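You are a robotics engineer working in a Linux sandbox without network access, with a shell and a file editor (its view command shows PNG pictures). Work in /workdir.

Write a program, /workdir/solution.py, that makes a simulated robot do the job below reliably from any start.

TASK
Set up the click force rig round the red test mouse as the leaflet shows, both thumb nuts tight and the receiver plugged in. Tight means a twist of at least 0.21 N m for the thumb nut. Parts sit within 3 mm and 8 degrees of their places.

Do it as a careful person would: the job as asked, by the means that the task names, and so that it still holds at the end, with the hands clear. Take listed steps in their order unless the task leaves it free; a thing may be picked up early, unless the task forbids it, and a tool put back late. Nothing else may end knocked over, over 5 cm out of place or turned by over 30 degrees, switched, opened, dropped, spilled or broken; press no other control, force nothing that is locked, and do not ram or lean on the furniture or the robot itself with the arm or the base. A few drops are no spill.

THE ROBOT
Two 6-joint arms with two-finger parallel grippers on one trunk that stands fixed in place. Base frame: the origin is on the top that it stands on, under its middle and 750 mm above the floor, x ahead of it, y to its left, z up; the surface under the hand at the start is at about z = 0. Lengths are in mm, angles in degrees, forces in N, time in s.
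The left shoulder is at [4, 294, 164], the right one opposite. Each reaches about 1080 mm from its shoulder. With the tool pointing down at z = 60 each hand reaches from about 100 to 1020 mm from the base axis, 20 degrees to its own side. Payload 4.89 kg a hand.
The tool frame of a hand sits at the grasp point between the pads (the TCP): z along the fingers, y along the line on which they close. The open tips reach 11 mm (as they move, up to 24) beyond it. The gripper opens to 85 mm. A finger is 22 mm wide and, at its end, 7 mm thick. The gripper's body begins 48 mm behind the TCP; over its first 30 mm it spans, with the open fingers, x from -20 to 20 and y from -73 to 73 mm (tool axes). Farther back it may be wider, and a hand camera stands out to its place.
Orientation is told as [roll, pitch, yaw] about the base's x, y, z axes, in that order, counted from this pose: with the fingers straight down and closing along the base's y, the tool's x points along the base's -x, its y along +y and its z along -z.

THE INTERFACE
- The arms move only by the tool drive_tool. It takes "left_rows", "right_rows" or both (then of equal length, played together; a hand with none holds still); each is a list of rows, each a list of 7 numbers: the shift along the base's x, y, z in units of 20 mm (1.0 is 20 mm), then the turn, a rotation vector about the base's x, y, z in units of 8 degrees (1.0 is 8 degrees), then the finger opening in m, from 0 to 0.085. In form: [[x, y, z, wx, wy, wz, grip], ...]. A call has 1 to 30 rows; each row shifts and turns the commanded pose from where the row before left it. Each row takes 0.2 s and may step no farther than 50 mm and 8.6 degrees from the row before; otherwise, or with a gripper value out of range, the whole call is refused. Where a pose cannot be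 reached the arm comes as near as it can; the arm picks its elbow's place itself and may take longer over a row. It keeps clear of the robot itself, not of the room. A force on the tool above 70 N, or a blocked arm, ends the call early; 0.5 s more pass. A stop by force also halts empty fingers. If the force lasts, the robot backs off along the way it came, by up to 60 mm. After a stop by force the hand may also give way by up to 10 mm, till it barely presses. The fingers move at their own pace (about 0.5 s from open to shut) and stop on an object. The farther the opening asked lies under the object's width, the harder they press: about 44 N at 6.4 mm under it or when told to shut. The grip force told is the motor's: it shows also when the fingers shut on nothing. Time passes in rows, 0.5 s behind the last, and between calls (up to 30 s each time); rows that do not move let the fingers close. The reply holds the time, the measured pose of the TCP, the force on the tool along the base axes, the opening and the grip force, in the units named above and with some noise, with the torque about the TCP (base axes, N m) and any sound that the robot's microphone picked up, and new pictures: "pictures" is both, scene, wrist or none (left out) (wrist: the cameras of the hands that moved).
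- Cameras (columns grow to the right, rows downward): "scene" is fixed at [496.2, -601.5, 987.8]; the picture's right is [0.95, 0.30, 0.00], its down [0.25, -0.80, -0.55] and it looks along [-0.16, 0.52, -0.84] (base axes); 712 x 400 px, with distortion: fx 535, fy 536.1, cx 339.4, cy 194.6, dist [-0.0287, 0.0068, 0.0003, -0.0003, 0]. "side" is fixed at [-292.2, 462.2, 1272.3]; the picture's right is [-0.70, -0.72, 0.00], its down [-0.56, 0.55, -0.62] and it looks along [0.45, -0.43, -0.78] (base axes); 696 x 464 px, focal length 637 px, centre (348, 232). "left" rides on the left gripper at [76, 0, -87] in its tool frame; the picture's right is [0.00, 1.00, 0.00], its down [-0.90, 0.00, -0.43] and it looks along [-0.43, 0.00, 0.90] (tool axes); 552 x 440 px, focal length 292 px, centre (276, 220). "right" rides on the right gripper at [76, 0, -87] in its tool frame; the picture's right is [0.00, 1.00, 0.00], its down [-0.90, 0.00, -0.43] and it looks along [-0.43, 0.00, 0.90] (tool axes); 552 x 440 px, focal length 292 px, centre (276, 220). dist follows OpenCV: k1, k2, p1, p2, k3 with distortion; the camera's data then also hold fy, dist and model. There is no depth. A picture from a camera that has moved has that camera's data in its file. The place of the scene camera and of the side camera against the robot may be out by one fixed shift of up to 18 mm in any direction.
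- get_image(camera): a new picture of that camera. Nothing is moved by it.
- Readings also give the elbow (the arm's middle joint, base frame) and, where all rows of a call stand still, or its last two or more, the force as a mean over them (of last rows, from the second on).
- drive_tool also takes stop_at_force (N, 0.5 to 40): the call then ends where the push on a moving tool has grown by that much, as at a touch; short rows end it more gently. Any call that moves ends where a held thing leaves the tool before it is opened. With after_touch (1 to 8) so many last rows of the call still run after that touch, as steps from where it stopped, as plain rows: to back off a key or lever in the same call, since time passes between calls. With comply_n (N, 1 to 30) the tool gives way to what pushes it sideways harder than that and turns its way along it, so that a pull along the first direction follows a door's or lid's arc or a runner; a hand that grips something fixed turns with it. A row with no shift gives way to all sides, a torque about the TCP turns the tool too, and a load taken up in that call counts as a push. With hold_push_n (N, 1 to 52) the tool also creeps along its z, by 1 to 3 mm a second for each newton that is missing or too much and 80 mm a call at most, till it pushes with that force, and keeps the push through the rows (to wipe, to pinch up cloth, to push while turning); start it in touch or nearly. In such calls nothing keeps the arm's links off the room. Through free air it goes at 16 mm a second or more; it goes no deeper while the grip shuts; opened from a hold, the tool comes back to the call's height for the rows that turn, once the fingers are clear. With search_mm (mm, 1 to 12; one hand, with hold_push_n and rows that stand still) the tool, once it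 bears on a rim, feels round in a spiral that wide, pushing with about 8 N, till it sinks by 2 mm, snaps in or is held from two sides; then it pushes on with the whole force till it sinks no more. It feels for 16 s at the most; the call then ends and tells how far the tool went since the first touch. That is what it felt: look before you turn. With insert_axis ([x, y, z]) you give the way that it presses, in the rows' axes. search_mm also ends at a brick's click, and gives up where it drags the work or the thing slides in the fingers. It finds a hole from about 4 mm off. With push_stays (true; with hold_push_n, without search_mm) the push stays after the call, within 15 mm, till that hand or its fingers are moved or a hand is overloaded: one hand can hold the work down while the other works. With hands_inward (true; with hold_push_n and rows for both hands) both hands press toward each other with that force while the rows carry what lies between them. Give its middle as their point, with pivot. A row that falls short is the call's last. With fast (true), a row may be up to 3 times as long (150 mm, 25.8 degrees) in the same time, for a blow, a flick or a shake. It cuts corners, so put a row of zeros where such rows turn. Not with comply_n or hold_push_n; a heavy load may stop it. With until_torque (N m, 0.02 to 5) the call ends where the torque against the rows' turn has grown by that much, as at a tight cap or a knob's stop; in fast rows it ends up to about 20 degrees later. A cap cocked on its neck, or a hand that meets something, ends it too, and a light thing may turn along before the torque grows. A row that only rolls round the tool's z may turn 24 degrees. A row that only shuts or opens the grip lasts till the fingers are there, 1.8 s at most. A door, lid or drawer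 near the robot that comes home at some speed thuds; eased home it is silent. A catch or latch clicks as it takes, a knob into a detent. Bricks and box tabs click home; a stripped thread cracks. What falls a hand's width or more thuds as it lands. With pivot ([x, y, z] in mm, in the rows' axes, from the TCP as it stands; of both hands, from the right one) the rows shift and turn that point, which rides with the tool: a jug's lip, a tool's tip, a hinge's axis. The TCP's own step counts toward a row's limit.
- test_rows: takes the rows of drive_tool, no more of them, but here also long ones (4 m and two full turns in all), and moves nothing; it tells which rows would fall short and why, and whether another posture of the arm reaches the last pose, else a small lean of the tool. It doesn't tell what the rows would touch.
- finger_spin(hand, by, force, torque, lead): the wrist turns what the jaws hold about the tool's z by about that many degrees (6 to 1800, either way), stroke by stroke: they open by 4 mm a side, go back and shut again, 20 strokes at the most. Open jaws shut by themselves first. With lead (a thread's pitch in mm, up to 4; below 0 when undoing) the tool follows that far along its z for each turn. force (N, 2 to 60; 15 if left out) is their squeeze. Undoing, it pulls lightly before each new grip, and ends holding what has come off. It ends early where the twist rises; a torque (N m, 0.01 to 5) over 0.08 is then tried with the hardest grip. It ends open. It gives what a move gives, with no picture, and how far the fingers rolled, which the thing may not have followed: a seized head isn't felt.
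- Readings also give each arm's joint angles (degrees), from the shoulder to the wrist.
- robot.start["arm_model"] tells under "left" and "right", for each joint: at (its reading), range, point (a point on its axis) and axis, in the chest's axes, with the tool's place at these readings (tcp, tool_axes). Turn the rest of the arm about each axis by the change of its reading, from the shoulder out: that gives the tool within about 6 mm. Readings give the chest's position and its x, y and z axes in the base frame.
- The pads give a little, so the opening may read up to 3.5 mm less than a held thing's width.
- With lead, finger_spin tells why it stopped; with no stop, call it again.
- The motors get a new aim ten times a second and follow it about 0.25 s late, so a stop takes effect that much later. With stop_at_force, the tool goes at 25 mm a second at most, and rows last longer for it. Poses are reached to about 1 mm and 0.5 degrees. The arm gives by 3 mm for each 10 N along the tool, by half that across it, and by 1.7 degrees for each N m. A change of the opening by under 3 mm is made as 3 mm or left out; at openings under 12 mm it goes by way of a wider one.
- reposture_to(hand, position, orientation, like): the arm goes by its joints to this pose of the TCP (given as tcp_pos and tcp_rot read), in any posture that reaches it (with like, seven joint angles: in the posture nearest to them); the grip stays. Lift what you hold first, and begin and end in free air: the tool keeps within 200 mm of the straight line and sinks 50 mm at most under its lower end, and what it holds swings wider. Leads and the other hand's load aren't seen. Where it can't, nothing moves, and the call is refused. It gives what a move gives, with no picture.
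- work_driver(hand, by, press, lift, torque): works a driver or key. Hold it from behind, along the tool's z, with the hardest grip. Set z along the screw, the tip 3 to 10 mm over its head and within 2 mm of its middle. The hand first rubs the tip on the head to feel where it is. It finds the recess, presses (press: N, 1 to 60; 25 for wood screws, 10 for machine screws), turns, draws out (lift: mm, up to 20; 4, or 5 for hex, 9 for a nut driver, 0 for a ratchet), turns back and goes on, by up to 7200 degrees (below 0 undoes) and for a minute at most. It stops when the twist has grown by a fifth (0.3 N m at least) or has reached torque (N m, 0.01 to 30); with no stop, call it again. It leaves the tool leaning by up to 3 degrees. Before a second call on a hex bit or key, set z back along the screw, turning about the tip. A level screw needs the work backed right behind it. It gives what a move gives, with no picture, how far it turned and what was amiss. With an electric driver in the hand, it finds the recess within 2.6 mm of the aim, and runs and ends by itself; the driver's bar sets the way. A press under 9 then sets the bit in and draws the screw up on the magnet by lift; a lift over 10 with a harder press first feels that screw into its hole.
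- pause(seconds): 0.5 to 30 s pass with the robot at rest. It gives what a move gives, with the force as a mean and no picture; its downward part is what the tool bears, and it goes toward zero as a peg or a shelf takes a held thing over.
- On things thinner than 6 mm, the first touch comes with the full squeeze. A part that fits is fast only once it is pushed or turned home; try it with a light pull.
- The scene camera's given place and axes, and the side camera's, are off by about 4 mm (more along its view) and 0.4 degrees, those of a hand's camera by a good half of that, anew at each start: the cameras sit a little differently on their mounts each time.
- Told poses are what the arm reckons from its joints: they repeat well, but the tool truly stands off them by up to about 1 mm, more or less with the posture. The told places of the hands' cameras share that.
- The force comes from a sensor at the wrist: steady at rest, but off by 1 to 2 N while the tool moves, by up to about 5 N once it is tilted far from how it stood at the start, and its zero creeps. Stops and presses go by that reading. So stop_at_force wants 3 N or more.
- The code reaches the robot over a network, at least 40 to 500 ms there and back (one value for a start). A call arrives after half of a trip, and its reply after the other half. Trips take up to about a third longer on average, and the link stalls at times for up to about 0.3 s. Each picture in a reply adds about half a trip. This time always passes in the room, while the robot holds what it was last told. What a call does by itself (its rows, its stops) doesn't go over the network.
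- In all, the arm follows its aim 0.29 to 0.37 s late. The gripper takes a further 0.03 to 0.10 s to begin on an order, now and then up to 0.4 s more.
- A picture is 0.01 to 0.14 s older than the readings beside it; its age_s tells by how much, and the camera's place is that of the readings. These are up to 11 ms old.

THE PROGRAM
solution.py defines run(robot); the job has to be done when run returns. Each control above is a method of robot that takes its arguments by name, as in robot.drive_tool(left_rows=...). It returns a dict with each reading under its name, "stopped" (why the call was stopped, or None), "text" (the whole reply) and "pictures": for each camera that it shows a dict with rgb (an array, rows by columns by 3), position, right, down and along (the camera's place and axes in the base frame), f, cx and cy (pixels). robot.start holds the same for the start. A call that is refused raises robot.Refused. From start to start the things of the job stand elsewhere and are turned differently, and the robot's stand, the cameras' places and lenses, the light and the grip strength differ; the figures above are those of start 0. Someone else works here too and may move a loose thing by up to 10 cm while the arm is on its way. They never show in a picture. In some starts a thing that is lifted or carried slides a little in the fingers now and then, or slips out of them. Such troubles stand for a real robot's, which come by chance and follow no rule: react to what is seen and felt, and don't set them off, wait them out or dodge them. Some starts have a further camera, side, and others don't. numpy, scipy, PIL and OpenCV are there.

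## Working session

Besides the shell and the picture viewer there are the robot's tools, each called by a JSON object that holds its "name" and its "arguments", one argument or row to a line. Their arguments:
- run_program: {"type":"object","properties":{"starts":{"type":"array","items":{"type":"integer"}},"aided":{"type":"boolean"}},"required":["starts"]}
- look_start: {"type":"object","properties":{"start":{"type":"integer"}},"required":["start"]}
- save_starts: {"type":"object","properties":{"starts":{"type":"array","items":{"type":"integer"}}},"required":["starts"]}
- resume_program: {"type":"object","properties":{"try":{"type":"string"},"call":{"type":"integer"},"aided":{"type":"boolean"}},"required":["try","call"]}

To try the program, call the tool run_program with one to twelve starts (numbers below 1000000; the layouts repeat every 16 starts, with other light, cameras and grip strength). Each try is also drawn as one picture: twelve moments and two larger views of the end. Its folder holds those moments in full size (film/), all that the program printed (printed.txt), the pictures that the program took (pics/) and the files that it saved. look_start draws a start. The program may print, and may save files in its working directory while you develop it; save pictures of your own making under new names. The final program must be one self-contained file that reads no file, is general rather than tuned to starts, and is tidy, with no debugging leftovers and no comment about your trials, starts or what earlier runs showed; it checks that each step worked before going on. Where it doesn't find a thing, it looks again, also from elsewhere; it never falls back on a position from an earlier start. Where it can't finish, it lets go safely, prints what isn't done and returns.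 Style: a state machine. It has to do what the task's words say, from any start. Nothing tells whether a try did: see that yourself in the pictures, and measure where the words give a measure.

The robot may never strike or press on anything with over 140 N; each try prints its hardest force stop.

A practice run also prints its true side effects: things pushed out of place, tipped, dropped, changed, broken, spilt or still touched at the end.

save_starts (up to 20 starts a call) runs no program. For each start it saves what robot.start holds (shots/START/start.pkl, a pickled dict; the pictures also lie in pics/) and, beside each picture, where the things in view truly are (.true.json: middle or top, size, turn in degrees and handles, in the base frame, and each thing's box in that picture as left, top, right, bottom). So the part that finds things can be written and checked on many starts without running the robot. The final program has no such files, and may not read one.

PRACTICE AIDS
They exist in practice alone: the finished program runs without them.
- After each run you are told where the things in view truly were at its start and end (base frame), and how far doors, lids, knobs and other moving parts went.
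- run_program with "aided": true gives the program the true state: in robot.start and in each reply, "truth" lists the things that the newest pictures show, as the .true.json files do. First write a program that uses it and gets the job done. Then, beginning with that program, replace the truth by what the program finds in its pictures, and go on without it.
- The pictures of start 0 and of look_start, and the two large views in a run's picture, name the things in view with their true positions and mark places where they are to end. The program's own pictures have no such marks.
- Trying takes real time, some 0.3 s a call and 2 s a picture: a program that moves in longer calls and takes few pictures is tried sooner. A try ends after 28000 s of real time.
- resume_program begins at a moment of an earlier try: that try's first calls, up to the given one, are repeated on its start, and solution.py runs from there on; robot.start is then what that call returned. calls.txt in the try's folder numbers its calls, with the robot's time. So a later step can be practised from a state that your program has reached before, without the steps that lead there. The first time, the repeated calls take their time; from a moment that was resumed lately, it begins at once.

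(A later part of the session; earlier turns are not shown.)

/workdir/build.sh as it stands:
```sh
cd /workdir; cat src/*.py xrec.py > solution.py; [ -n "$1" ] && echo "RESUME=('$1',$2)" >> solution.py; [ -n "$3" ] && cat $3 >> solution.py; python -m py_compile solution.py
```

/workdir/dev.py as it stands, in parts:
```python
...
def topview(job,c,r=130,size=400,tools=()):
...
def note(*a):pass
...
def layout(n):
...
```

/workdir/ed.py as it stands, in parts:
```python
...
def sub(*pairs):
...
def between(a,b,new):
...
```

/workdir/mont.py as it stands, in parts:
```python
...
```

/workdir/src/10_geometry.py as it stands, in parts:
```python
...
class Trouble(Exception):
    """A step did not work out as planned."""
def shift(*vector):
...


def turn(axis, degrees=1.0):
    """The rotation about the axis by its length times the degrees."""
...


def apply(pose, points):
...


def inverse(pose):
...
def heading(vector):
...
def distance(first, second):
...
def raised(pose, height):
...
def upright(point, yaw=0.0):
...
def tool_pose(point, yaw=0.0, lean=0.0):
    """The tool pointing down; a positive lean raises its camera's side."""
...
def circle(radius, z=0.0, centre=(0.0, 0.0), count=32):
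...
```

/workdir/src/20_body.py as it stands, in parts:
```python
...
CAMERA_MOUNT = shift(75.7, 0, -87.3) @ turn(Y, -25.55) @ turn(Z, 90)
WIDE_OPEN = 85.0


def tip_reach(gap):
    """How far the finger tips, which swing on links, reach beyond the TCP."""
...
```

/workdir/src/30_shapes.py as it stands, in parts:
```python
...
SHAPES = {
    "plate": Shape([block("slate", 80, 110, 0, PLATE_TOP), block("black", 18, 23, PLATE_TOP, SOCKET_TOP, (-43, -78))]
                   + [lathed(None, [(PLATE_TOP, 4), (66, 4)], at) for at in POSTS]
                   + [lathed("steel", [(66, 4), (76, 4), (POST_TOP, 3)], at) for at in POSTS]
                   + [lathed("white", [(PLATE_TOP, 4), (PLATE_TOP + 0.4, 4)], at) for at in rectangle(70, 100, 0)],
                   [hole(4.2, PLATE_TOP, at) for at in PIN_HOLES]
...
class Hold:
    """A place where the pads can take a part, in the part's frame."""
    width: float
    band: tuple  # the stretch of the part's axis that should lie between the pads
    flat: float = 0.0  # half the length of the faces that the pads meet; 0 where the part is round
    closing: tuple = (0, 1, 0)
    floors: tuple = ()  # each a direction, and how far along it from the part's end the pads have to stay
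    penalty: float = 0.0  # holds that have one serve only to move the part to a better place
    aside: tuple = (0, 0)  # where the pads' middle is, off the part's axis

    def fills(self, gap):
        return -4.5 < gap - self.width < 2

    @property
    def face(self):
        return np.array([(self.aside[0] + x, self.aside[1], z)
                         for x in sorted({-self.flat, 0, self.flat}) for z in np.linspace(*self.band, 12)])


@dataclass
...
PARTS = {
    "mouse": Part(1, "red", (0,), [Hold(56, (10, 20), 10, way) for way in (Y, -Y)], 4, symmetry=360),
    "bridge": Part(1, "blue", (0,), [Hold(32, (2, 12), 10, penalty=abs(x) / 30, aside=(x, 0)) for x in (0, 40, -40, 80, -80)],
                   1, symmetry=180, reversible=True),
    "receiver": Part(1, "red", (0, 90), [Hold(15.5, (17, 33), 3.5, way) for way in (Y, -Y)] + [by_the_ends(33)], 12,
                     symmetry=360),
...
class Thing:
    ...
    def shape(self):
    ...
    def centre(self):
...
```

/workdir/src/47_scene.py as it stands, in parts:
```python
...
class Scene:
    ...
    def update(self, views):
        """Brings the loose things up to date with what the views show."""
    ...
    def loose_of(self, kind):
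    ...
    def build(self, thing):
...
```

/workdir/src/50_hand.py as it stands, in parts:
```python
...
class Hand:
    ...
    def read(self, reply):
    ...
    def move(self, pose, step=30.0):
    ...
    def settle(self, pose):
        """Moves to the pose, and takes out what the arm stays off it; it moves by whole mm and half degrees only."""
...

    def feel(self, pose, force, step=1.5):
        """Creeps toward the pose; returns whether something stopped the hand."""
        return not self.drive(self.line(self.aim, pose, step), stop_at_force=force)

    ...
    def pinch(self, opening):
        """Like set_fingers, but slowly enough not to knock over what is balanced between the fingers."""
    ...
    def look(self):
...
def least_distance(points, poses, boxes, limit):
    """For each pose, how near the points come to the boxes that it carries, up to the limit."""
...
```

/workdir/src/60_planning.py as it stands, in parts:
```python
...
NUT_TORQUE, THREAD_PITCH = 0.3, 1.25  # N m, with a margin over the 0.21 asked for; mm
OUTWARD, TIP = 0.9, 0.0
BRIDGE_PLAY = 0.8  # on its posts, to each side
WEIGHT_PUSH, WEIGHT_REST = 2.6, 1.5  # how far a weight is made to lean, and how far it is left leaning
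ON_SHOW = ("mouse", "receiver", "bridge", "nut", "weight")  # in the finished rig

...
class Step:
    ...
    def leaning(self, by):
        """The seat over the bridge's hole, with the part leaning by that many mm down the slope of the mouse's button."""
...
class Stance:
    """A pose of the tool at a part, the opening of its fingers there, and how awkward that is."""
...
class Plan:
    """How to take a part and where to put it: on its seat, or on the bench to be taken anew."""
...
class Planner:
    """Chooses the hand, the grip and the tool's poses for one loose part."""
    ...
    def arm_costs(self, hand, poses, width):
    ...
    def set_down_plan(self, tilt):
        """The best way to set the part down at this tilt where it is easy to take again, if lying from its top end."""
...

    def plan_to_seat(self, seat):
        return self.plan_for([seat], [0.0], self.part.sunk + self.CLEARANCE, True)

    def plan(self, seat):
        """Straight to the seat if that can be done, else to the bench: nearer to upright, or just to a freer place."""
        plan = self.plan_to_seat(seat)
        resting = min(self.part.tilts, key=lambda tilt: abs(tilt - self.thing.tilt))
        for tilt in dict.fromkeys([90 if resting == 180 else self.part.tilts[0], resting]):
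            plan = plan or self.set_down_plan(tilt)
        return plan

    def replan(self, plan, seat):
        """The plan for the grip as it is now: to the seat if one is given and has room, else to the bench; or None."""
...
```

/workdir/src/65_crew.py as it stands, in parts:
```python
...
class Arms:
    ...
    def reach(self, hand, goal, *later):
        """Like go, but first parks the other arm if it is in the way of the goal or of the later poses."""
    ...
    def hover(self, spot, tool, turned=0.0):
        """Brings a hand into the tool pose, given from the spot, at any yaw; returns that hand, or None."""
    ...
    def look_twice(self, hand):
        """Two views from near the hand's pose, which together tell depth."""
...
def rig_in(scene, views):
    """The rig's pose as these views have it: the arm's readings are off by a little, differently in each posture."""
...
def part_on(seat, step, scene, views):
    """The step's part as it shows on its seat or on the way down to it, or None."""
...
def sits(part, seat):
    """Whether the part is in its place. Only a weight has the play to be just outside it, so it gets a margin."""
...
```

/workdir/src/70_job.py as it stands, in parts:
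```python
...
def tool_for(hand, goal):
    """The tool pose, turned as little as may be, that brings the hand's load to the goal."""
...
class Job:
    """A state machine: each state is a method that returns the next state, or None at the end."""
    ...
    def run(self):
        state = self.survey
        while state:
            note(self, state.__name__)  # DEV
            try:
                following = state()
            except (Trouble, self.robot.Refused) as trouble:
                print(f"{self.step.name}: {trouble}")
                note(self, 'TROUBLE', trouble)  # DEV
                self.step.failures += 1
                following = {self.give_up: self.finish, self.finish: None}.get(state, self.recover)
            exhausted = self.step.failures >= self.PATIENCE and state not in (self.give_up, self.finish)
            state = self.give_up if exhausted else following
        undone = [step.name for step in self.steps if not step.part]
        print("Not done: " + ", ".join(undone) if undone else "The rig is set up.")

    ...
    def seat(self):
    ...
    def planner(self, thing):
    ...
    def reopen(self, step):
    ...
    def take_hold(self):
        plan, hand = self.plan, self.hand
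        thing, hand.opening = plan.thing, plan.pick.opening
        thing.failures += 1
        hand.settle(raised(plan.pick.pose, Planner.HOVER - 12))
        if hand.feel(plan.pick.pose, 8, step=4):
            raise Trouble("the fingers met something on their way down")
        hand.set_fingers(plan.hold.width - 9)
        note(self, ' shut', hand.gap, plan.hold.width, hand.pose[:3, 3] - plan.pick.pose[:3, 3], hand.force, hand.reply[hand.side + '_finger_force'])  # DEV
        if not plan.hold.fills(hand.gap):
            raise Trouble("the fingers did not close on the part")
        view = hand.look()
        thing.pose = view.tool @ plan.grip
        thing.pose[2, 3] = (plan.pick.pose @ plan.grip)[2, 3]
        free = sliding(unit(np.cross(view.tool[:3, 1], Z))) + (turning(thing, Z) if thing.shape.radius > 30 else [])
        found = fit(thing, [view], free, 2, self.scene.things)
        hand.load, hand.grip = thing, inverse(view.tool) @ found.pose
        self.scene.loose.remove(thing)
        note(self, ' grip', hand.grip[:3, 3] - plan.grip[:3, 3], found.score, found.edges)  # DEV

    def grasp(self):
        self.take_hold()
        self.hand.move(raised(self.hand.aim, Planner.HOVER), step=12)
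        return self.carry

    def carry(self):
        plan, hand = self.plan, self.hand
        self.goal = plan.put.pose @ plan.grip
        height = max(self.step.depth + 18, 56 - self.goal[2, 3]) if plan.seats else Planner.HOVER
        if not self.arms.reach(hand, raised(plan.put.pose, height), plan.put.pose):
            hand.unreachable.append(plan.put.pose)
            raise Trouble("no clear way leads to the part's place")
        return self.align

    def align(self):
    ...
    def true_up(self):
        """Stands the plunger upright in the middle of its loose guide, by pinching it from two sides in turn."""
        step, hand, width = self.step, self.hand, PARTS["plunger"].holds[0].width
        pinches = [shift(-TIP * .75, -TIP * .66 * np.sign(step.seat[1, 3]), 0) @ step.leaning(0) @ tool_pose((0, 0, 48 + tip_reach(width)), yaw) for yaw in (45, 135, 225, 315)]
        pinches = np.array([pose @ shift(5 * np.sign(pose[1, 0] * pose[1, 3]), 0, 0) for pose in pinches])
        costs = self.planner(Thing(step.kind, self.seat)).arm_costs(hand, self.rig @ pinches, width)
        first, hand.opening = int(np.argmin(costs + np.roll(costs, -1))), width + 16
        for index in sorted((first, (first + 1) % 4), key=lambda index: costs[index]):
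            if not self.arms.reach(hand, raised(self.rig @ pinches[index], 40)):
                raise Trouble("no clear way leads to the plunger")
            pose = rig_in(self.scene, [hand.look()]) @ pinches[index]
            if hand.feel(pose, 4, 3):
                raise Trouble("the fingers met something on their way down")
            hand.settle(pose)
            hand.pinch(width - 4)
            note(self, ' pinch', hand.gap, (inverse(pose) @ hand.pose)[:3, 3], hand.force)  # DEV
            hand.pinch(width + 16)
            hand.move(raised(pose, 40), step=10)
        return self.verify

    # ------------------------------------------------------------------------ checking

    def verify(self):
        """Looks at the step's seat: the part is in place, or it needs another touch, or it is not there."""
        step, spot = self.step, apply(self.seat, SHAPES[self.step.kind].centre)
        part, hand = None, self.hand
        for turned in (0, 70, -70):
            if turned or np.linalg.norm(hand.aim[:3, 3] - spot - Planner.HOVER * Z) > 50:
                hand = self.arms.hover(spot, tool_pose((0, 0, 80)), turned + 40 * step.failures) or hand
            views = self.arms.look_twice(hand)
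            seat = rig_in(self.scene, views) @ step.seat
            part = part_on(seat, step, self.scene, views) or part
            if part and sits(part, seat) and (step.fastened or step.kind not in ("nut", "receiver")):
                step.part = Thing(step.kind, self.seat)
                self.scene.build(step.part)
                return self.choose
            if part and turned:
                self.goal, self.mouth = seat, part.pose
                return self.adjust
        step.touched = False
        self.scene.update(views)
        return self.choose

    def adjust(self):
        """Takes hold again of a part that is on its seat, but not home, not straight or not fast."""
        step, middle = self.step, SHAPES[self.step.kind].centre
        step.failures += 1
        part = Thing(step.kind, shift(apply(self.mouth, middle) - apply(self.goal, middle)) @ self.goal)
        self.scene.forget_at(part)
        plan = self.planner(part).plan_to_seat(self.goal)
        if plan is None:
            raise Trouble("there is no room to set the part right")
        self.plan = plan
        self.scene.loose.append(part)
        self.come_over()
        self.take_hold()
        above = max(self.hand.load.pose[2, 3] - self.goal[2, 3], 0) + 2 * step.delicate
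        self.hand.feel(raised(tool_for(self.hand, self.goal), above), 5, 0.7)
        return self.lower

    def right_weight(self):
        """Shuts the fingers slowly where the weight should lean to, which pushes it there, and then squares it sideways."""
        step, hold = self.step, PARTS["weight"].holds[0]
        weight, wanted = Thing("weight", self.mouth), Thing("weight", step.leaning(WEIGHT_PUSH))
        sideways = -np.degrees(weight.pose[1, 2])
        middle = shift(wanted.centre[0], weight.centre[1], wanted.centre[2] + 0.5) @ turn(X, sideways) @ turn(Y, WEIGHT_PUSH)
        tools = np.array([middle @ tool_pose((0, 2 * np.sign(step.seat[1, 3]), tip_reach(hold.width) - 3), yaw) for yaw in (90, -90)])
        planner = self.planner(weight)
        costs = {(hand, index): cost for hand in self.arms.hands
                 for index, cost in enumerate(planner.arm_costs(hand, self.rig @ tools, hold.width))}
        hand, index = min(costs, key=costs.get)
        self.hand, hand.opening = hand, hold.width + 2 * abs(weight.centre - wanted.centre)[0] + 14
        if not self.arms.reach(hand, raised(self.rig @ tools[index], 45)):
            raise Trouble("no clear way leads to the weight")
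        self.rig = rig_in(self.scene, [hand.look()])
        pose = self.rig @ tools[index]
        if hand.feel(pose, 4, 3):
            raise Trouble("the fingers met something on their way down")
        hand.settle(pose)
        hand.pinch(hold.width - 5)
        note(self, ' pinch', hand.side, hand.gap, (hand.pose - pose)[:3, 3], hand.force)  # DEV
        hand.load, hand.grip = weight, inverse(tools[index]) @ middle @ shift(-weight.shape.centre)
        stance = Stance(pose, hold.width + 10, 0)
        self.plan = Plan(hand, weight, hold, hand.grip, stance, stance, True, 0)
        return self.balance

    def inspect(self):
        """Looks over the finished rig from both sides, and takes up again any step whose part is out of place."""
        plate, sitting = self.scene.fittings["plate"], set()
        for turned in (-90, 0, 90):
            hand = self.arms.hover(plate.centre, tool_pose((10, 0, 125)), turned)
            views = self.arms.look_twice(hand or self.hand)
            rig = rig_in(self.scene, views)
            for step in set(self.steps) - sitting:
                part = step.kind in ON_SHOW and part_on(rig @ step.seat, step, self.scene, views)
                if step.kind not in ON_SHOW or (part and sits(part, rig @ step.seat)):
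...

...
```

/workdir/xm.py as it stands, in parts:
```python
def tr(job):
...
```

```bash
cd /workdir; export OMP_NUM_THREADS=1; cat > e1.py <<'E'
from ed import *
sub('''    def feel(self, pose, force''','''    def trim(self, pose, point):
        """Picks the whole-mm steps that bring a point of the tool's frame, along the closing line, to where the pose has it."""
        steps, closing = np.mgrid[-2:3, -2:3, 0:1].reshape(3, -1).T, pose[:3, 1]
        for _ in range(3):
            left = apply(pose - self.pose, point) - steps
            best = (np.abs(left @ closing) + 0.03 * np.linalg.norm(left, axis=1) + 0.1 * steps.any(axis=1)).argmin()
            if steps[best].any():
                self.move(shift(steps[best]) @ self.aim)

    def feel(self, pose, force''',
'''        hand.load, hand.grip = thing, inverse(view.tool) @ found.pose
''','''        hand.load, hand.grip = thing, inverse(view.tool) @ (found if found.edges > 25 else thing).pose
''','''        self.take_hold()
        self.hand.move(raised(self.hand.aim, Planner.HOVER), step=12)
        return self.carry
''','''        self.take_hold()
        if not self.plan.hold.bears:
            return self.drag
        self.hand.move(raised(self.hand.aim, Planner.HOVER), step=12)
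        return self.carry

    def drag(self):
        """Slides the part over the bench, as far toward its freer place as it goes without force."""
        self.hand.feel(raised(self.plan.put.pose, 1), 8, 4)
        self.goal = self.hand.load.pose
        self.goal = upright(self.goal[:3, 3] * (1, 1, 0), heading(self.goal[:3, 0]))
        return self.release
''','''    def fills(self, gap):''','''    @property
    def bears(self):
        """Whether it is near enough to the part's middle to lift it by."""
        return abs(self.aside[0]) < 50

    def fills(self, gap):''','''            plan = plan or self.set_down_plan(tilt)
        return plan
''','''            plan = plan or self.set_down_plan(tilt)
        return self.drag_plan(plan, seat) if plan and not plan.hold.bears else plan
''','''    def plan_to_seat(self, seat):''','''    def drag_plan(self, plan, seat):
        """The plan, changed to the shortest free slide over the bench after which the part can be lifted; or None."""
        thing, there = self.thing, copy.copy(self)
        obstacles = np.vstack([self.space.skin] + [circle(FOOT_RADIUS, 6, hand.linkage.foot, 90) for hand in self.hands])
        for far, way, spin in itertools.product(range(40, 200, 20), circle(1, count=16), (0, 20, -20, 40, -40)):
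            moves = np.array([upright(thing.centre + share * far * way, share * spin) @ shift(-thing.centre)
                              for share in np.linspace(0, 1, 12)])
            there.thing, tools = Thing(thing.kind, moves[-1] @ thing.pose), moves @ plan.pick.pose
            if distance(there.thing.pose, seat) + thing.shape.radius > self.scene.work_radius:
                continue
            room = least_distance(obstacles, moves @ thing.pose, thing.shape.boxes, 12)
            if room.min() > min(room[0], 8) - 0.5 and room[-1] > 11:
                stances = self.stances(tools, plan.hold.width, (5,), [plan.hand])[plan.hand]
                if all(np.isfinite(stance.cost) for stance in stances) and there.plan_to_seat(seat):
                    return replace(plan, put=stances[-1])
        return None

    def plan_to_seat(self, seat):''','WIDE_OPEN = 85.0\n','WIDE_OPEN = 85.0\nFOOT_RADIUS = 85.0  # of the flange that an arm stands on\n',
'''        pinches = [shift(-TIP * .75, -TIP * .66 * np.sign(step.seat[1, 3]), 0) @ step.leaning(0) @ tool_pose((0, 0, 48 + tip_reach(width)), yaw) for yaw in (45, 135, 225, 315)]
''','''        axis, height = step.leaning(0) @ shift(TIP[0], TIP[1] * np.sign(step.seat[1, 3]), 0), 48 + tip_reach(width)
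        pinches = [axis @ tool_pose((0, 0, height), yaw) for yaw in (40, 130, 220, 310)]
''','pose @ shift(5 * np.sign','pose @ shift(4 * np.sign','''            hand.settle(pose)
            hand.pinch(width - 4)
            note(self, ' pinch', hand.gap, (inverse(pose) @ hand.pose)[:3, 3], hand.force)  # DEV
''','''            hand.trim(pose, (0, 0, height))
            hand.pinch(width - 4)
            note(self, ' pinch', hand.gap, apply(inverse(pose) @ hand.pose, (0, 0, height))[1], hand.force)  # DEV
''','''            hand.move(raised(pose, 40), step=10)
        return self.verify
''','''            hand.move(raised(hand.aim, 40), step=10)
        step.fastened = True
        return self.verify
''','OUTWARD, TIP = 0.9, 0.0','OUTWARD, TIP = 0.5, (0.7, 0.7)')
between('    def verify(self):','    def adjust(self):','''    def verify(self):
        """Looks at the step's seat: the part is in place, or it needs another touch, or it is not there."""
        step, spot = self.step, apply(self.seat, SHAPES[self.step.kind].centre)
        sightings, hand = [], self.hand
        for turned in (-80, 80, 0) if step.kind == "weight" else (0, 70, -70):
            if turned or np.linalg.norm(hand.aim[:3, 3] - spot - Planner.HOVER * Z) > 50:
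                hand = self.arms.hover(spot, tool_pose((0, 0, 80)), turned + 40 * np.sin(step.failures)) or hand
            views = self.arms.look_twice(hand)
            self.rig = rig_in(self.scene, views)
            part = part_on(self.rig @ step.seat, step, self.scene, views)
            sightings += [inverse(self.rig) @ part.pose] if part else []
            if step.kind == "weight" and len(sightings) == 1 and turned:
                continue
            if part and step.kind == "weight":
                part.pose = self.rig @ np.mean(sightings, axis=0)
            if part and sits(part, self.rig @ step.seat) and (step.fastened or step.kind not in NEED_FASTENING):
                step.part = Thing(step.kind, self.seat)
                self.scene.build(step.part)
                return self.choose
            if len(sightings) > 1:
                break
        if sightings:
            self.goal, self.mouth = self.rig @ step.seat, self.rig @ sightings[-1]
            return self.adjust
        step.touched = False
        self.scene.update(views)
        return self.choose

''')
sub('ON_SHOW = (','NEED_FASTENING = ("receiver", "nut", "plunger")\nON_SHOW = (','''        step.failures += 1
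        part = Thing(step.kind, shift(''','''        step.failures += 1
        if step.kind == "weight":
            return self.take_off
        if step.kind == "plunger" and (self.mouth - self.goal)[2, 3] < 4:
            return self.true_up
        part = Thing(step.kind, shift(''')
between('    def right_weight(self):','    def inspect(self):','''    def take_off(self):
        """Takes a weight that leans too far off again, so that its plunger can be stood up anew."""
        step, hold = self.step, PARTS["weight"].holds[0]
        weight, wanted = Thing("weight", inverse(self.rig) @ self.mouth), Thing("weight", step.leaning(WEIGHT_REST))
        middle = shift(wanted.centre[0], weight.centre[1], wanted.centre[2]) @ turn(X, -np.degrees(weight.pose[1, 2]))
        point = (0, 2 * np.sign(step.seat[1, 3]), tip_reach(hold.width) - 4)
        tools = np.array([middle @ tool_pose(point, yaw) for yaw in (90, -90)])
        costs = {(hand, index): cost for hand in self.arms.hands
                 for index, cost in enumerate(self.planner(weight).arm_costs(hand, self.rig @ tools, hold.width))}
        hand, index = min(costs, key=costs.get)
        self.hand, hand.opening = hand, hold.width + 2 * abs(weight.centre - wanted.centre)[0] + 14
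        grip, stance = inverse(tools[index]) @ middle @ shift(-weight.shape.centre), Stance(self.rig @ tools[index], hand.opening, 0)
        self.plan = Plan(hand, weight, hold, grip, stance, replace(stance, pose=self.seat @ inverse(grip)), True, 0)
        if not self.arms.reach(hand, raised(stance.pose, 45)):
            raise Trouble("no clear way leads to the weight")
        self.rig = rig_in(self.scene, [hand.look()])
        if hand.feel(self.rig @ tools[index], 4, 3):
            raise Trouble("the fingers met something on their way down")
        hand.pinch(hold.width - 9)
        note(self, ' pinch', hand.side, hand.gap, hand.force)  # DEV
        if not hold.fills(hand.gap):
            raise Trouble("the fingers did not close on the part")
        hand.load, hand.grip, step.touched, step.guide.fastened = weight, grip, False, False
        self.reopen(step.guide)
        straight = tool_for(hand, self.rig @ wanted.pose)
        if hand.feel(raised(straight, 3), 5, 0.7) or hand.feel(raised(straight, 50), 5, 2):
            raise Trouble("the weight does not come off")
        self.plan = self.planner(weight).replan(self.plan, None) or self.plan
        return self.give_up if self.plan.seats else self.carry

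''')
E
python e1.py; cat > t2.py <<'E'
exec(open('dev.py').read())
for n in range(16):
    job=layout(n);b=job.scene.loose_of('bridge')[0];job.step=job.steps[8];t=time.time();p=job.planner(b).plan(job.seat)
    print(n,p and (p.hand.side,p.hold.aside,p.seats,(p.put.pose-p.pick.pose)[:2,3].round(),round(p.cost,1)),round(time.time()-t,1),end=' | ')
    if n==1:
        job.scene.loose.append(Thing('bridge',p.put.pose@p.grip));cv2.imwrite('o.png',topview(job,(250,-400),260,450,[(p.pick.pose,32),(p.put.pose,32)]))
E
python t2.py
```

```text
0 ('right', (0, 0), True, array([-25., 285.]), np.float64(2.2)) 0.0 | 1 ('right', (80, 0), False, array([87., 16.]), np.float64(11.4)) 1.6 | 2 ('right', (0, 0), True, array([-171.,  370.]), np.float64(2.3)) 0.0 | 3 ('right', (0, 0), True, array([-89., 195.]), np.float64(2.3)) 0.0 | 4 ('right', (0, 0), True, array([-87., 187.]), np.float64(2.4)) 0.0 | 5 ('right', (0, 0), True, array([-57., 294.]), np.float64(2.2)) 0.0 | 6 ('right', (0, 0), True, array([-67., 278.]), np.float64(2.4)) 0.0 | 7 ('right', (0, 0), True, array([-181.,  347.]), np.float64(2.3)) 0.0 | 8 ('right', (0, 0), True, array([-133.,  333.]), np.float64(2.1)) 0.0 | 9 ('left', (0, 0), True, array([ 68., 317.]), np.float64(3.1)) 0.0 | 10 ('right', (0, 0), True, array([-58., 341.]), np.float64(2.2)) 0.0 | 11 ('right', (0, 0), True, array([-17., 156.]), np.float64(2.5)) 0.0 | 12 ('left', (0, 0), True, array([128., 301.]), np.float64(3.0)) 0.0 | 13 ('right', (0, 0), True, array([-14., 178.]), np.float64(2.3)) 0.0 | 14 ('right', (0, 0), True, array([-10., 341.]), np.float64(2.6)) 0.0 | 15 ('right', (0, 0), True, array([-182.,  317.]), np.float64(2.2)) 0.0 | 
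```

```bash
cd /workdir; export OMP_NUM_THREADS=1; cat xm.py > x6.py; cat >> x6.py <<'E'
verify0,true0,align0=Job.verify,Job.true_up,Job.align;RNG=np.random.default_rng();sits0=sits;LAST={}
def sits(part,seat):
    LAST['off']=part.centre-apply(seat,part.shape.centre);LAST['tilt']=np.degrees(part.pose[:2,2]);LAST['pose']=part.pose;return sits0(part,seat)
def true_up(self):
    global TIP
    TIP=self.step.tip=RNG.uniform(0,1.7,2).round(1);return true0(self)
def align(self):
    global OUTWARD
    OUTWARD=RNG.choice([.25,.7]);return align0(self)
def verify(self):
    st=self.step;LAST.clear();nxt=verify0(self)
    if st.kind=='plunger' and LAST:st.seen=LAST['off'][:2].round(1)
    if st.kind!='weight' or not LAST:return nxt
    note(0,' RES',st.name[-1],st.guide.tip,OUTWARD,st.guide.seen,LAST['off'].round(1),LAST['tilt'].round(),tr(self))
    st.n=getattr(st,'n',0)+1;st.failures=st.guide.failures=0
    if st.n>=4:
        if not st.part:st.part=Thing('weight',self.seat);self.scene.build(st.part)
        return self.choose if st is not self.steps[-1] else self.finish
    if st.part:self.reopen(st)
    self.mouth=LAST['pose'];return self.adjust
Job.verify,Job.true_up,Job.align=verify,true_up,align
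E
sh build.sh "" "" x6.py
```

```text
(no output)
```

{"name": "run_program", "arguments": {
  "starts": [1,5,6,7,9,13,14,15],
  "aided": true
}}

```text
start 1: the program ran to its end; ended at 2867 s after 1470 calls; force stops 0; side effects: none; picture: runs/018_start1/film.png
truly, at the start (base frame, mm): locating pin middle [542.0, 189.0, 14.0], turned 64.0 degrees; locating pin middle [488.0, 369.0, 14.0], turned 83.0 degrees; locating pin middle [349.0, 163.0, 14.0], turned -44.0 degrees; locating pin middle [481.0, 8.0, 14.0], turned -85.0 degrees; red test mouse middle [401.0, 69.0, 16.0], turned -68.0 degrees; guide bridge middle [167.0, -419.0, 6.0], turned -70.0 degrees; spacer middle [599.0, 223.0, 20.0], turned 47.0 degrees; guide bush middle [323.0, 331.0, 10.0], turned 91.0 degrees; plunger middle [191.0, 231.0, 8.0], turned -74.0 degrees; ring weight middle [284.0, -414.0, 9.0], turned -106.0 degrees; spacer middle [290.0, 285.0, 20.0], turned -98.0 degrees; guide bush middle [227.0, -22.0, 10.0], turned 123.0 degrees; plunger middle [157.0, -41.0, 8.0], turned -177.0 degrees; ring weight middle [185.0, -221.0, 9.0], turned -4.0 degrees; red receiver middle [292.0, -229.0, 26.0], turned -72.0 degrees; thumb nut middle [386.0, -314.0, 8.0], turned 83.0 degrees
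truly, at the end (base frame, mm): locating pin middle [312.0, -109.0, 20.0], turned -57.0 degrees; locating pin middle [312.0, -51.0, 20.0], turned 84.0 degrees; locating pin middle [402.0, -107.0, 19.0], turned -119.0 degrees; locating pin middle [402.0, -53.0, 19.0], turned -100.0 degrees; red test mouse middle [353.0, -83.0, 30.0], turned -96.0 degrees; guide bridge middle [384.0, -80.0, 60.0], turned -90.0 degrees; spacer middle [385.0, -3.0, 34.0], turned 47.0 degrees; guide bush middle [385.0, -93.0, 68.0], turned 68.0 degrees; plunger middle [386.0, -91.0, 72.0], turned -130.0 degrees; ring weight middle [386.0, -65.0, 88.0], turned 143.0 degrees; spacer middle [385.0, -158.0, 34.0], turned -99.0 degrees; guide bush middle [385.0, -65.0, 65.0], turned 112.0 degrees; plunger middle [385.0, -64.0, 69.0], turned 111.0 degrees; red receiver middle [321.0, -158.0, 38.0], turned -90.0 degrees; thumb nut middle [385.0, -158.0, 73.0], turned 53.0 degrees; thumb nut middle [385.0, -2.0, 73.0], turned -157.0 degrees
plunger 2: the part has slid in the fingers
weight 1: the part has slid in the fingers
weight 1: the part has slid in the fingers
weight 1: the part has slid in the fingers
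plunger 1: the fingers met something on their way down
weight 1: the plunger 1 does not show in its place
weight 1: the part has slid in the fingers
plunger 1: the fingers met something on their way down
weight 2: the plunger 2 does not show in its place
weight 2: the plunger 2 does not show in its place
weight 2: the plunger 2 does not show in its place
weight 2: the plunger 2 does not show in its place
weight 2: the part is no longer where it was seen
weight 2: the part is no longer where it was seen
weight 2: the part is no longer where it was seen
Not done: weight 2
1470 calls real 2144 cpu 255

start 5: the program ran to its end; ended at 1740 s after 953 calls; force stops 0; side effects: none; picture: runs/018_start5/film.png
truly, at the start (base frame, mm): locating pin middle [459.0, 211.0, 14.0], turned -10.0 degrees; locating pin middle [353.0, 72.0, 14.0], turned 105.0 degrees; locating pin middle [253.0, -25.0, 14.0], turned -175.0 degrees; locating pin middle [191.0, -2.0, 14.0], turned 80.0 degrees; red test mouse middle [425.0, 117.0, 16.0], turned -155.0 degrees; guide bridge middle [442.0, -374.0, 6.0], turned -146.0 degrees; spacer middle [399.0, 273.0, 20.0], turned 37.0 degrees; guide bush middle [400.0, 209.0, 10.0], turned -55.0 degrees; plunger middle [365.0, 346.0, 8.0], turned 49.0 degrees; ring weight middle [209.0, -367.0, 9.0], turned 138.0 degrees; spacer middle [112.0, 44.0, 20.0], turned 170.0 degrees; guide bush middle [205.0, 136.0, 10.0], turned -2.0 degrees; plunger middle [248.0, -137.0, 8.0], turned 55.0 degrees; ring weight middle [288.0, -311.0, 9.0], turned -147.0 degrees; red receiver middle [206.0, -219.0, 26.0], turned -95.0 degrees; thumb nut middle [427.0, -261.0, 8.0], turned 117.0 degrees
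truly, at the end (base frame, mm): locating pin middle [402.0, -54.0, 19.0], turned -24.0 degrees; locating pin middle [402.0, -107.0, 19.0], turned 63.0 degrees; locating pin middle [312.0, -52.0, 19.0], turned -175.0 degrees; locating pin middle [312.0, -108.0, 19.0], turned 35.0 degrees; red test mouse middle [356.0, -81.0, 30.0], turned -92.0 degrees; guide bridge middle [384.0, -80.0, 60.0], turned -90.0 degrees; spacer middle [385.0, -2.0, 34.0], turned 36.0 degrees; guide bush middle [385.0, -94.0, 65.0], turned 7.0 degrees; plunger middle [383.0, -67.0, 71.0], turned 30.0 degrees; ring weight middle [180.0, -78.0, 9.0], turned 67.0 degrees; spacer middle [385.0, -158.0, 34.0], turned 146.0 degrees; guide bush middle [384.0, -66.0, 66.0], turned -11.0 degrees; plunger middle [385.0, -93.0, 74.0], turned 161.0 degrees; ring weight middle [380.0, -70.0, 89.0], turned 177.0 degrees; red receiver middle [322.0, -158.0, 38.0], turned -90.0 degrees; thumb nut middle [385.0, -2.0, 73.0], turned 91.0 degrees
bridge: the part has slid in the fingers
plunger 1: the part has slid in the fingers
plunger 1: the left arm stopped on its way: stopped in row 5 (left hand): the held thing left the tool; the commanded pose is now the measured one
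plunger 2: the part is no longer where it was seen
weight 2: the part has slid in the fingers
plunger 2: the fingers met something on their way down
plunger 2: the fingers met something on their way down
plunger 2: the fingers met something on their way down
plunger 2: the fingers met something on their way down
plunger 2: the fingers met something on their way down
Not done: plunger 2, weight 2
953 calls real 1367 cpu 87

start 6: the program ran to its end; ended at 2438 s after 1181 calls; force stops 0; side effects: none; picture: runs/018_start6/film.png
truly, at the start (base frame, mm): locating pin middle [190.0, 158.0, 14.0], turned -31.0 degrees; locating pin middle [49.0, 61.0, 14.0], turned -22.0 degrees; locating pin middle [43.0, 123.0, 14.0], turned 29.0 degrees; locating pin middle [390.0, 90.0, 14.0], turned 106.0 degrees; red test mouse middle [224.0, 452.0, 16.0], turned -127.0 degrees; guide bridge middle [354.0, -259.0, 6.0], turned -70.0 degrees; spacer middle [500.0, 266.0, 20.0], turned 178.0 degrees; guide bush middle [333.0, 208.0, 10.0], turned 139.0 degrees; plunger middle [127.0, 86.0, 8.0], turned -91.0 degrees; ring weight middle [-1.0, -75.0, 9.0], turned 112.0 degrees; spacer middle [368.0, 406.0, 20.0], turned 67.0 degrees; guide bush middle [155.0, 13.0, 10.0], turned 10.0 degrees; plunger middle [330.0, 299.0, 8.0], turned 169.0 degrees; ring weight middle [154.0, -102.0, 9.0], turned 155.0 degrees; red receiver middle [236.0, -214.0, 26.0], turned -61.0 degrees; thumb nut middle [79.0, -302.0, 8.0], turned -22.0 degrees
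truly, at the end (base frame, mm): locating pin middle [302.0, -7.0, 19.0], turned -23.0 degrees; locating pin middle [212.0, 48.0, 19.0], turned 3.0 degrees; locating pin middle [212.0, -8.0, 19.0], turned 47.0 degrees; locating pin middle [302.0, 46.0, 19.0], turned 90.0 degrees; red test mouse middle [256.0, 20.0, 30.0], turned -90.0 degrees; guide bridge middle [284.0, 20.0, 60.0], turned -90.0 degrees; spacer middle [285.0, -58.0, 34.0], turned 12.0 degrees; guide bush middle [285.0, 6.0, 65.0], turned 87.0 degrees; plunger middle [287.0, 33.0, 71.0], turned 128.0 degrees; ring weight middle [321.0, 220.0, 9.0], turned 112.0 degrees; spacer middle [285.0, 98.0, 34.0], turned 67.0 degrees; guide bush middle [286.0, 34.0, 67.0], turned 158.0 degrees; plunger middle [286.0, 5.0, 74.0], turned 141.0 degrees; ring weight middle [289.0, 28.0, 89.0], turned 141.0 degrees; red receiver middle [222.0, -58.0, 38.0], turned -90.0 degrees; thumb nut middle [285.0, -58.0, 73.0], turned -46.0 degrees
locating pin 1: the left arm stopped on its way: stopped in row 2 (left hand): the held thing left the tool; the commanded pose is now the measured one
thumb nut 1: the left arm stopped on its way: stopped in row 5 (left hand): the held thing left the tool; the commanded pose is now the measured one
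weight 1: the fingers did not close on the part
weight 2: the plunger 2 does not show in its place
weight 2: the plunger 2 does not show in its place
plunger 2: the fingers met something on their way down
plunger 2: the fingers met something on their way down
plunger 2: the fingers met something on their way down
plunger 2: the fingers met something on their way down
plunger 2: the fingers met something on their way down
Not done: plunger 2, weight 2
1181 calls real 1722 cpu 105

start 7: the program ran to its end; ended at 2214 s after 1096 calls; force stops 0; side effects: none; picture: runs/018_start7/film.png
truly, at the start (base frame, mm): locating pin middle [191.0, 141.0, 14.0], turned -21.0 degrees; locating pin middle [218.0, 60.0, 14.0], turned 124.0 degrees; locating pin middle [479.0, -84.0, 14.0], turned -115.0 degrees; locating pin middle [101.0, 147.0, 14.0], turned -4.0 degrees; red test mouse middle [227.0, 344.0, 16.0], turned -120.0 degrees; guide bridge middle [566.0, -427.0, 6.0], turned 90.0 degrees; spacer middle [405.0, 108.0, 20.0], turned -14.0 degrees; guide bush middle [310.0, 44.0, 10.0], turned 53.0 degrees; plunger middle [392.0, 55.0, 8.0], turned -77.0 degrees; ring weight middle [254.0, -278.0, 9.0], turned -72.0 degrees; spacer middle [479.0, 106.0, 20.0], turned 84.0 degrees; guide bush middle [225.0, 11.0, 10.0], turned -126.0 degrees; plunger middle [120.0, 10.0, 8.0], turned 77.0 degrees; ring weight middle [422.0, -272.0, 9.0], turned -136.0 degrees; red receiver middle [244.0, -126.0, 26.0], turned -120.0 degrees; thumb nut middle [106.0, -275.0, 8.0], turned 65.0 degrees
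truly, at the end (base frame, mm): locating pin middle [312.0, -52.0, 19.0], turned -22.0 degrees; locating pin middle [401.0, -107.0, 19.0], turned 124.0 degrees; locating pin middle [313.0, -108.0, 19.0], turned -115.0 degrees; locating pin middle [402.0, -53.0, 19.0], turned -4.0 degrees; red test mouse middle [357.0, -79.0, 30.0], turned -92.0 degrees; guide bridge middle [384.0, -80.0, 60.0], turned 90.0 degrees; spacer middle [385.0, -2.0, 34.0], turned -14.0 degrees; guide bush middle [385.0, -95.0, 65.0], turned -157.0 degrees; plunger middle [386.0, -96.0, 75.0], turned 109.0 degrees; ring weight middle [386.0, -96.0, 93.0], turned 98.0 degrees; spacer middle [385.0, -158.0, 34.0], turned 84.0 degrees; guide bush middle [383.0, -64.0, 68.0], turned -112.0 degrees; plunger middle [381.0, -64.0, 72.0], turned 34.0 degrees; ring weight middle [375.0, -63.0, 89.0], turned -101.0 degrees; red receiver middle [322.0, -158.0, 38.0], turned -90.0 degrees; thumb nut middle [385.0, -2.0, 73.0], turned 44.0 degrees
weight 1: the part has slid in the fingers
weight 2: the part has slid in the fingers
plunger 2: the fingers met something on their way down
plunger 2: the fingers met something on their way down
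The rig is set up.
1096 calls real 1582 cpu 92

start 9: the program ran to its end; ended at 2082 s after 1099 calls; force stops 0; side effects: none; picture: runs/018_start9/film.png
truly, at the start (base frame, mm): locating pin middle [86.0, 126.0, 14.0], turned 5.0 degrees; locating pin middle [401.0, 314.0, 14.0], turned -11.0 degrees; locating pin middle [177.0, 95.0, 14.0], turned -54.0 degrees; locating pin middle [343.0, 299.0, 14.0], turned -33.0 degrees; red test mouse middle [363.0, 221.0, 16.0], turned -179.0 degrees; guide bridge middle [268.0, -298.0, 6.0], turned 15.0 degrees; spacer middle [283.0, 156.0, 20.0], turned -167.0 degrees; guide bush middle [227.0, 425.0, 10.0], turned -10.0 degrees; plunger middle [195.0, 51.0, 8.0], turned -69.0 degrees; ring weight middle [418.0, -4.0, 9.0], turned 86.0 degrees; spacer middle [268.0, 426.0, 20.0], turned 100.0 degrees; guide bush middle [13.0, 207.0, 10.0], turned -106.0 degrees; plunger middle [175.0, -46.0, 8.0], turned 77.0 degrees; ring weight middle [416.0, -232.0, 9.0], turned -97.0 degrees; red receiver middle [343.0, -138.0, 26.0], turned -83.0 degrees; thumb nut middle [209.0, -124.0, 8.0], turned -113.0 degrees
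truly, at the end (base frame, mm): locating pin middle [263.0, -8.0, 19.0], turned 5.0 degrees; locating pin middle [352.0, -6.0, 19.0], turned -26.0 degrees; locating pin middle [262.0, 48.0, 19.0], turned -54.0 degrees; red test mouse middle [308.0, 21.0, 30.0], turned -90.0 degrees; guide bridge middle [334.0, 20.0, 60.0], turned -90.0 degrees; spacer middle [335.0, -58.0, 34.0], turned -167.0 degrees; guide bush middle [335.0, 5.0, 65.0], turned -68.0 degrees; plunger middle [336.0, 4.0, 74.0], turned 169.0 degrees; ring weight middle [334.0, 39.0, 93.0], turned 128.0 degrees; spacer middle [335.0, 98.0, 34.0], turned 100.0 degrees; guide bush middle [335.0, 35.0, 66.0], turned -113.0 degrees; plunger middle [335.0, 37.0, 75.0], turned 143.0 degrees; ring weight middle [337.0, 5.0, 93.0], turned 113.0 degrees; red receiver middle [272.0, -58.0, 37.0], turned -90.0 degrees; thumb nut middle [335.0, -58.0, 73.0], turned -134.0 degrees; thumb nut middle [335.0, 98.0, 73.0], turned -74.0 degrees
weight 2: the right arm stopped on its way: stopped in row 5 (right hand): the held thing left the tool; the commanded pose is now the measured one
weight 2: the part has slid in the fingers
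weight 2: the part has slid in the fingers
The rig is set up.
1099 calls real 1577 cpu 100

start 13: the program ran to its end; ended at 1809 s after 905 calls; force stops 0; side effects: none; picture: runs/018_start13/film.png
truly, at the start (base frame, mm): locating pin middle [198.0, 246.0, 14.0], turned 31.0 degrees; locating pin middle [449.0, 288.0, 14.0], turned 82.0 degrees; locating pin middle [234.0, 131.0, 14.0], turned 170.0 degrees; locating pin middle [125.0, 225.0, 14.0], turned -32.0 degrees; red test mouse middle [448.0, 220.0, 16.0], turned 82.0 degrees; guide bridge middle [398.0, -158.0, 6.0], turned -4.0 degrees; spacer middle [58.0, 253.0, 20.0], turned -35.0 degrees; guide bush middle [198.0, -30.0, 10.0], turned 61.0 degrees; plunger middle [542.0, 317.0, 8.0], turned 109.0 degrees; ring weight middle [499.0, -285.0, 9.0], turned -56.0 degrees; spacer middle [451.0, 83.0, 20.0], turned 149.0 degrees; guide bush middle [440.0, 457.0, 10.0], turned -18.0 degrees; plunger middle [407.0, 392.0, 8.0], turned 76.0 degrees; ring weight middle [482.0, -41.0, 9.0], turned 134.0 degrees; red receiver middle [210.0, -122.0, 26.0], turned -68.0 degrees; thumb nut middle [504.0, -363.0, 8.0], turned 128.0 degrees
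truly, at the end (base frame, mm): locating pin middle [312.0, 48.0, 19.0], turned 31.0 degrees; locating pin middle [402.0, 46.0, 19.0], turned 68.0 degrees; locating pin middle [312.0, -8.0, 19.0], turned 124.0 degrees; locating pin middle [402.0, -7.0, 19.0], turned 73.0 degrees; red test mouse middle [357.0, 20.0, 30.0], turned -90.0 degrees; guide bridge middle [384.0, 20.0, 60.0], turned 90.0 degrees; spacer middle [385.0, 97.0, 34.0], turned -40.0 degrees; guide bush middle [384.0, 4.0, 65.0], turned 22.0 degrees; plunger middle [386.0, 32.0, 72.0], turned 48.0 degrees; ring weight middle [499.0, -285.0, 9.0], turned -56.0 degrees; spacer middle [385.0, -58.0, 34.0], turned 158.0 degrees; guide bush middle [385.0, 33.0, 68.0], turned -22.0 degrees; plunger middle [384.0, 4.0, 75.0], turned 140.0 degrees; ring weight middle [180.0, 21.0, 9.0], turned -53.0 degrees; red receiver middle [322.0, -58.0, 37.0], turned -90.0 degrees; thumb nut middle [385.0, -58.0, 73.0], turned 104.0 degrees
weight 1: the part has slid in the fingers
plunger 1: the fingers met something on their way down
weight 1: the plunger 1 does not show in its place
weight 1: the plunger 1 does not show in its place
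Not done: plunger 1, weight 1, weight 2
905 calls real 1309 cpu 114

start 14: the program ran to its end; ended at 3054 s after 1257 calls; force stops 0; side effects: none; picture: runs/018_start14/film.png
truly, at the start (base frame, mm): locating pin middle [326.0, 201.0, 14.0], turned -128.0 degrees; locating pin middle [384.0, 205.0, 14.0], turned 143.0 degrees; locating pin middle [148.0, 77.0, 14.0], turned -111.0 degrees; locating pin middle [440.0, 218.0, 14.0], turned -167.0 degrees; red test mouse middle [143.0, -27.0, 16.0], turned -88.0 degrees; guide bridge middle [346.0, -470.0, 6.0], turned -90.0 degrees; spacer middle [403.0, -114.0, 20.0], turned -171.0 degrees; guide bush middle [218.0, 299.0, 10.0], turned 63.0 degrees; plunger middle [490.0, 175.0, 8.0], turned -102.0 degrees; ring weight middle [377.0, -337.0, 9.0], turned 90.0 degrees; spacer middle [231.0, 234.0, 20.0], turned -148.0 degrees; guide bush middle [379.0, -9.0, 10.0], turned -34.0 degrees; plunger middle [109.0, -119.0, 8.0], turned 110.0 degrees; ring weight middle [407.0, -267.0, 9.0], turned 65.0 degrees; red receiver middle [254.0, -298.0, 26.0], turned -93.0 degrees; thumb nut middle [472.0, -449.0, 8.0], turned -174.0 degrees
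truly, at the end (base frame, mm): locating pin middle [352.0, -156.0, 19.0], turned 142.0 degrees; locating pin middle [262.0, -158.0, 19.0], turned 126.0 degrees; locating pin middle [263.0, -102.0, 19.0], turned -111.0 degrees; locating pin middle [352.0, -103.0, 19.0], turned 177.0 degrees; red test mouse middle [307.0, -130.0, 30.0], turned -91.0 degrees; guide bridge middle [335.0, -130.0, 60.0], turned -90.0 degrees; spacer middle [335.0, -208.0, 34.0], turned -172.0 degrees; plunger middle [335.0, -144.0, 74.0], turned -155.0 degrees; ring weight middle [339.0, -114.0, 92.0], turned 111.0 degrees; spacer middle [335.0, -51.0, 34.0], turned -144.0 degrees; guide bush middle [336.0, -115.0, 66.0], turned -23.0 degrees; plunger middle [337.0, -114.0, 74.0], turned 71.0 degrees; ring weight middle [130.0, -130.0, 9.0], turned 170.0 degrees; red receiver middle [272.0, -208.0, 37.0], turned -90.0 degrees; thumb nut middle [335.0, -208.0, 73.0], turned 162.0 degrees; thumb nut middle [335.0, -52.0, 73.0], turned 107.0 degrees
locating pin 2: the left arm stopped on its way: stopped in row 2 (left hand): the held thing left the tool; the commanded pose is now the measured one
weight 1: the part has slid in the fingers
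weight 1: the part does not go in
weight 1: the weight does not come off
plunger 1: the left arm stopped on its way: out of reach
plunger 1: the part is no longer where it was seen
plunger 1: the part is no longer where it was seen
plunger 1: the part is no longer where it was seen
Not done: plunger 1, weight 1, weight 2
1257 calls real 2017 cpu 211

start 15: the program ran to its end; ended at 2113 s after 1043 calls; force stops 0; side effects: none; picture: runs/018_start15/film.png
truly, at the start (base frame, mm): locating pin middle [536.0, 252.0, 14.0], turned 40.0 degrees; locating pin middle [233.0, -107.0, 14.0], turned -18.0 degrees; locating pin middle [166.0, -71.0, 14.0], turned -23.0 degrees; locating pin middle [556.0, 211.0, 14.0], turned -59.0 degrees; red test mouse middle [416.0, 134.0, 16.0], turned -15.0 degrees; guide bridge middle [568.0, -396.0, 6.0], turned -27.0 degrees; spacer middle [389.0, 291.0, 20.0], turned 48.0 degrees; guide bush middle [98.0, 64.0, 10.0], turned -5.0 degrees; plunger middle [170.0, -223.0, 8.0], turned -6.0 degrees; ring weight middle [232.0, -169.0, 9.0], turned 167.0 degrees; spacer middle [306.0, 332.0, 20.0], turned -88.0 degrees; guide bush middle [212.0, -6.0, 10.0], turned -91.0 degrees; plunger middle [173.0, 157.0, 8.0], turned 84.0 degrees; ring weight middle [450.0, -194.0, 9.0], turned 17.0 degrees; red receiver middle [236.0, -265.0, 26.0], turned -81.0 degrees; thumb nut middle [356.0, -246.0, 8.0], turned -142.0 degrees
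truly, at the end (base frame, mm): locating pin middle [313.0, -52.0, 19.0], turned -18.0 degrees; locating pin middle [312.0, -108.0, 19.0], turned -129.0 degrees; red test mouse middle [357.0, -80.0, 30.0], turned -90.0 degrees; guide bridge middle [384.0, -80.0, 60.0], turned 90.0 degrees; spacer middle [385.0, -2.0, 34.0], turned 48.0 degrees; guide bush middle [385.0, -95.0, 65.0], turned -16.0 degrees; plunger middle [382.0, -64.0, 71.0], turned 42.0 degrees; ring weight middle [376.0, -64.0, 89.0], turned 97.0 degrees; spacer middle [385.0, -158.0, 34.0], turned -90.0 degrees; guide bush middle [383.0, -65.0, 67.0], turned -113.0 degrees; plunger middle [384.0, -95.0, 74.0], turned 139.0 degrees; ring weight middle [180.0, -78.0, 9.0], turned -68.0 degrees; red receiver middle [322.0, -158.0, 38.0], turned -90.0 degrees; thumb nut middle [385.0, -158.0, 73.0], turned 18.0 degrees; thumb nut middle [385.0, -2.0, 73.0], turned 43.0 degrees; white battery cover middle [410.0, -595.0, 15.0], turned -85.0 degrees
locating pin 3: the left arm stopped on its way: stopped in row 4 (left hand): the held thing left the tool; the commanded pose is now the measured one
weight 2: the part has slid in the fingers
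plunger 2: the fingers met something on their way down
plunger 2: the fingers met something on their way down
plunger 2: the fingers met something on their way down
plunger 2: the fingers met something on their way down
plunger 2: the fingers met something on their way down
Not done: plunger 2, weight 2
1043 calls real 1568 cpu 89
```

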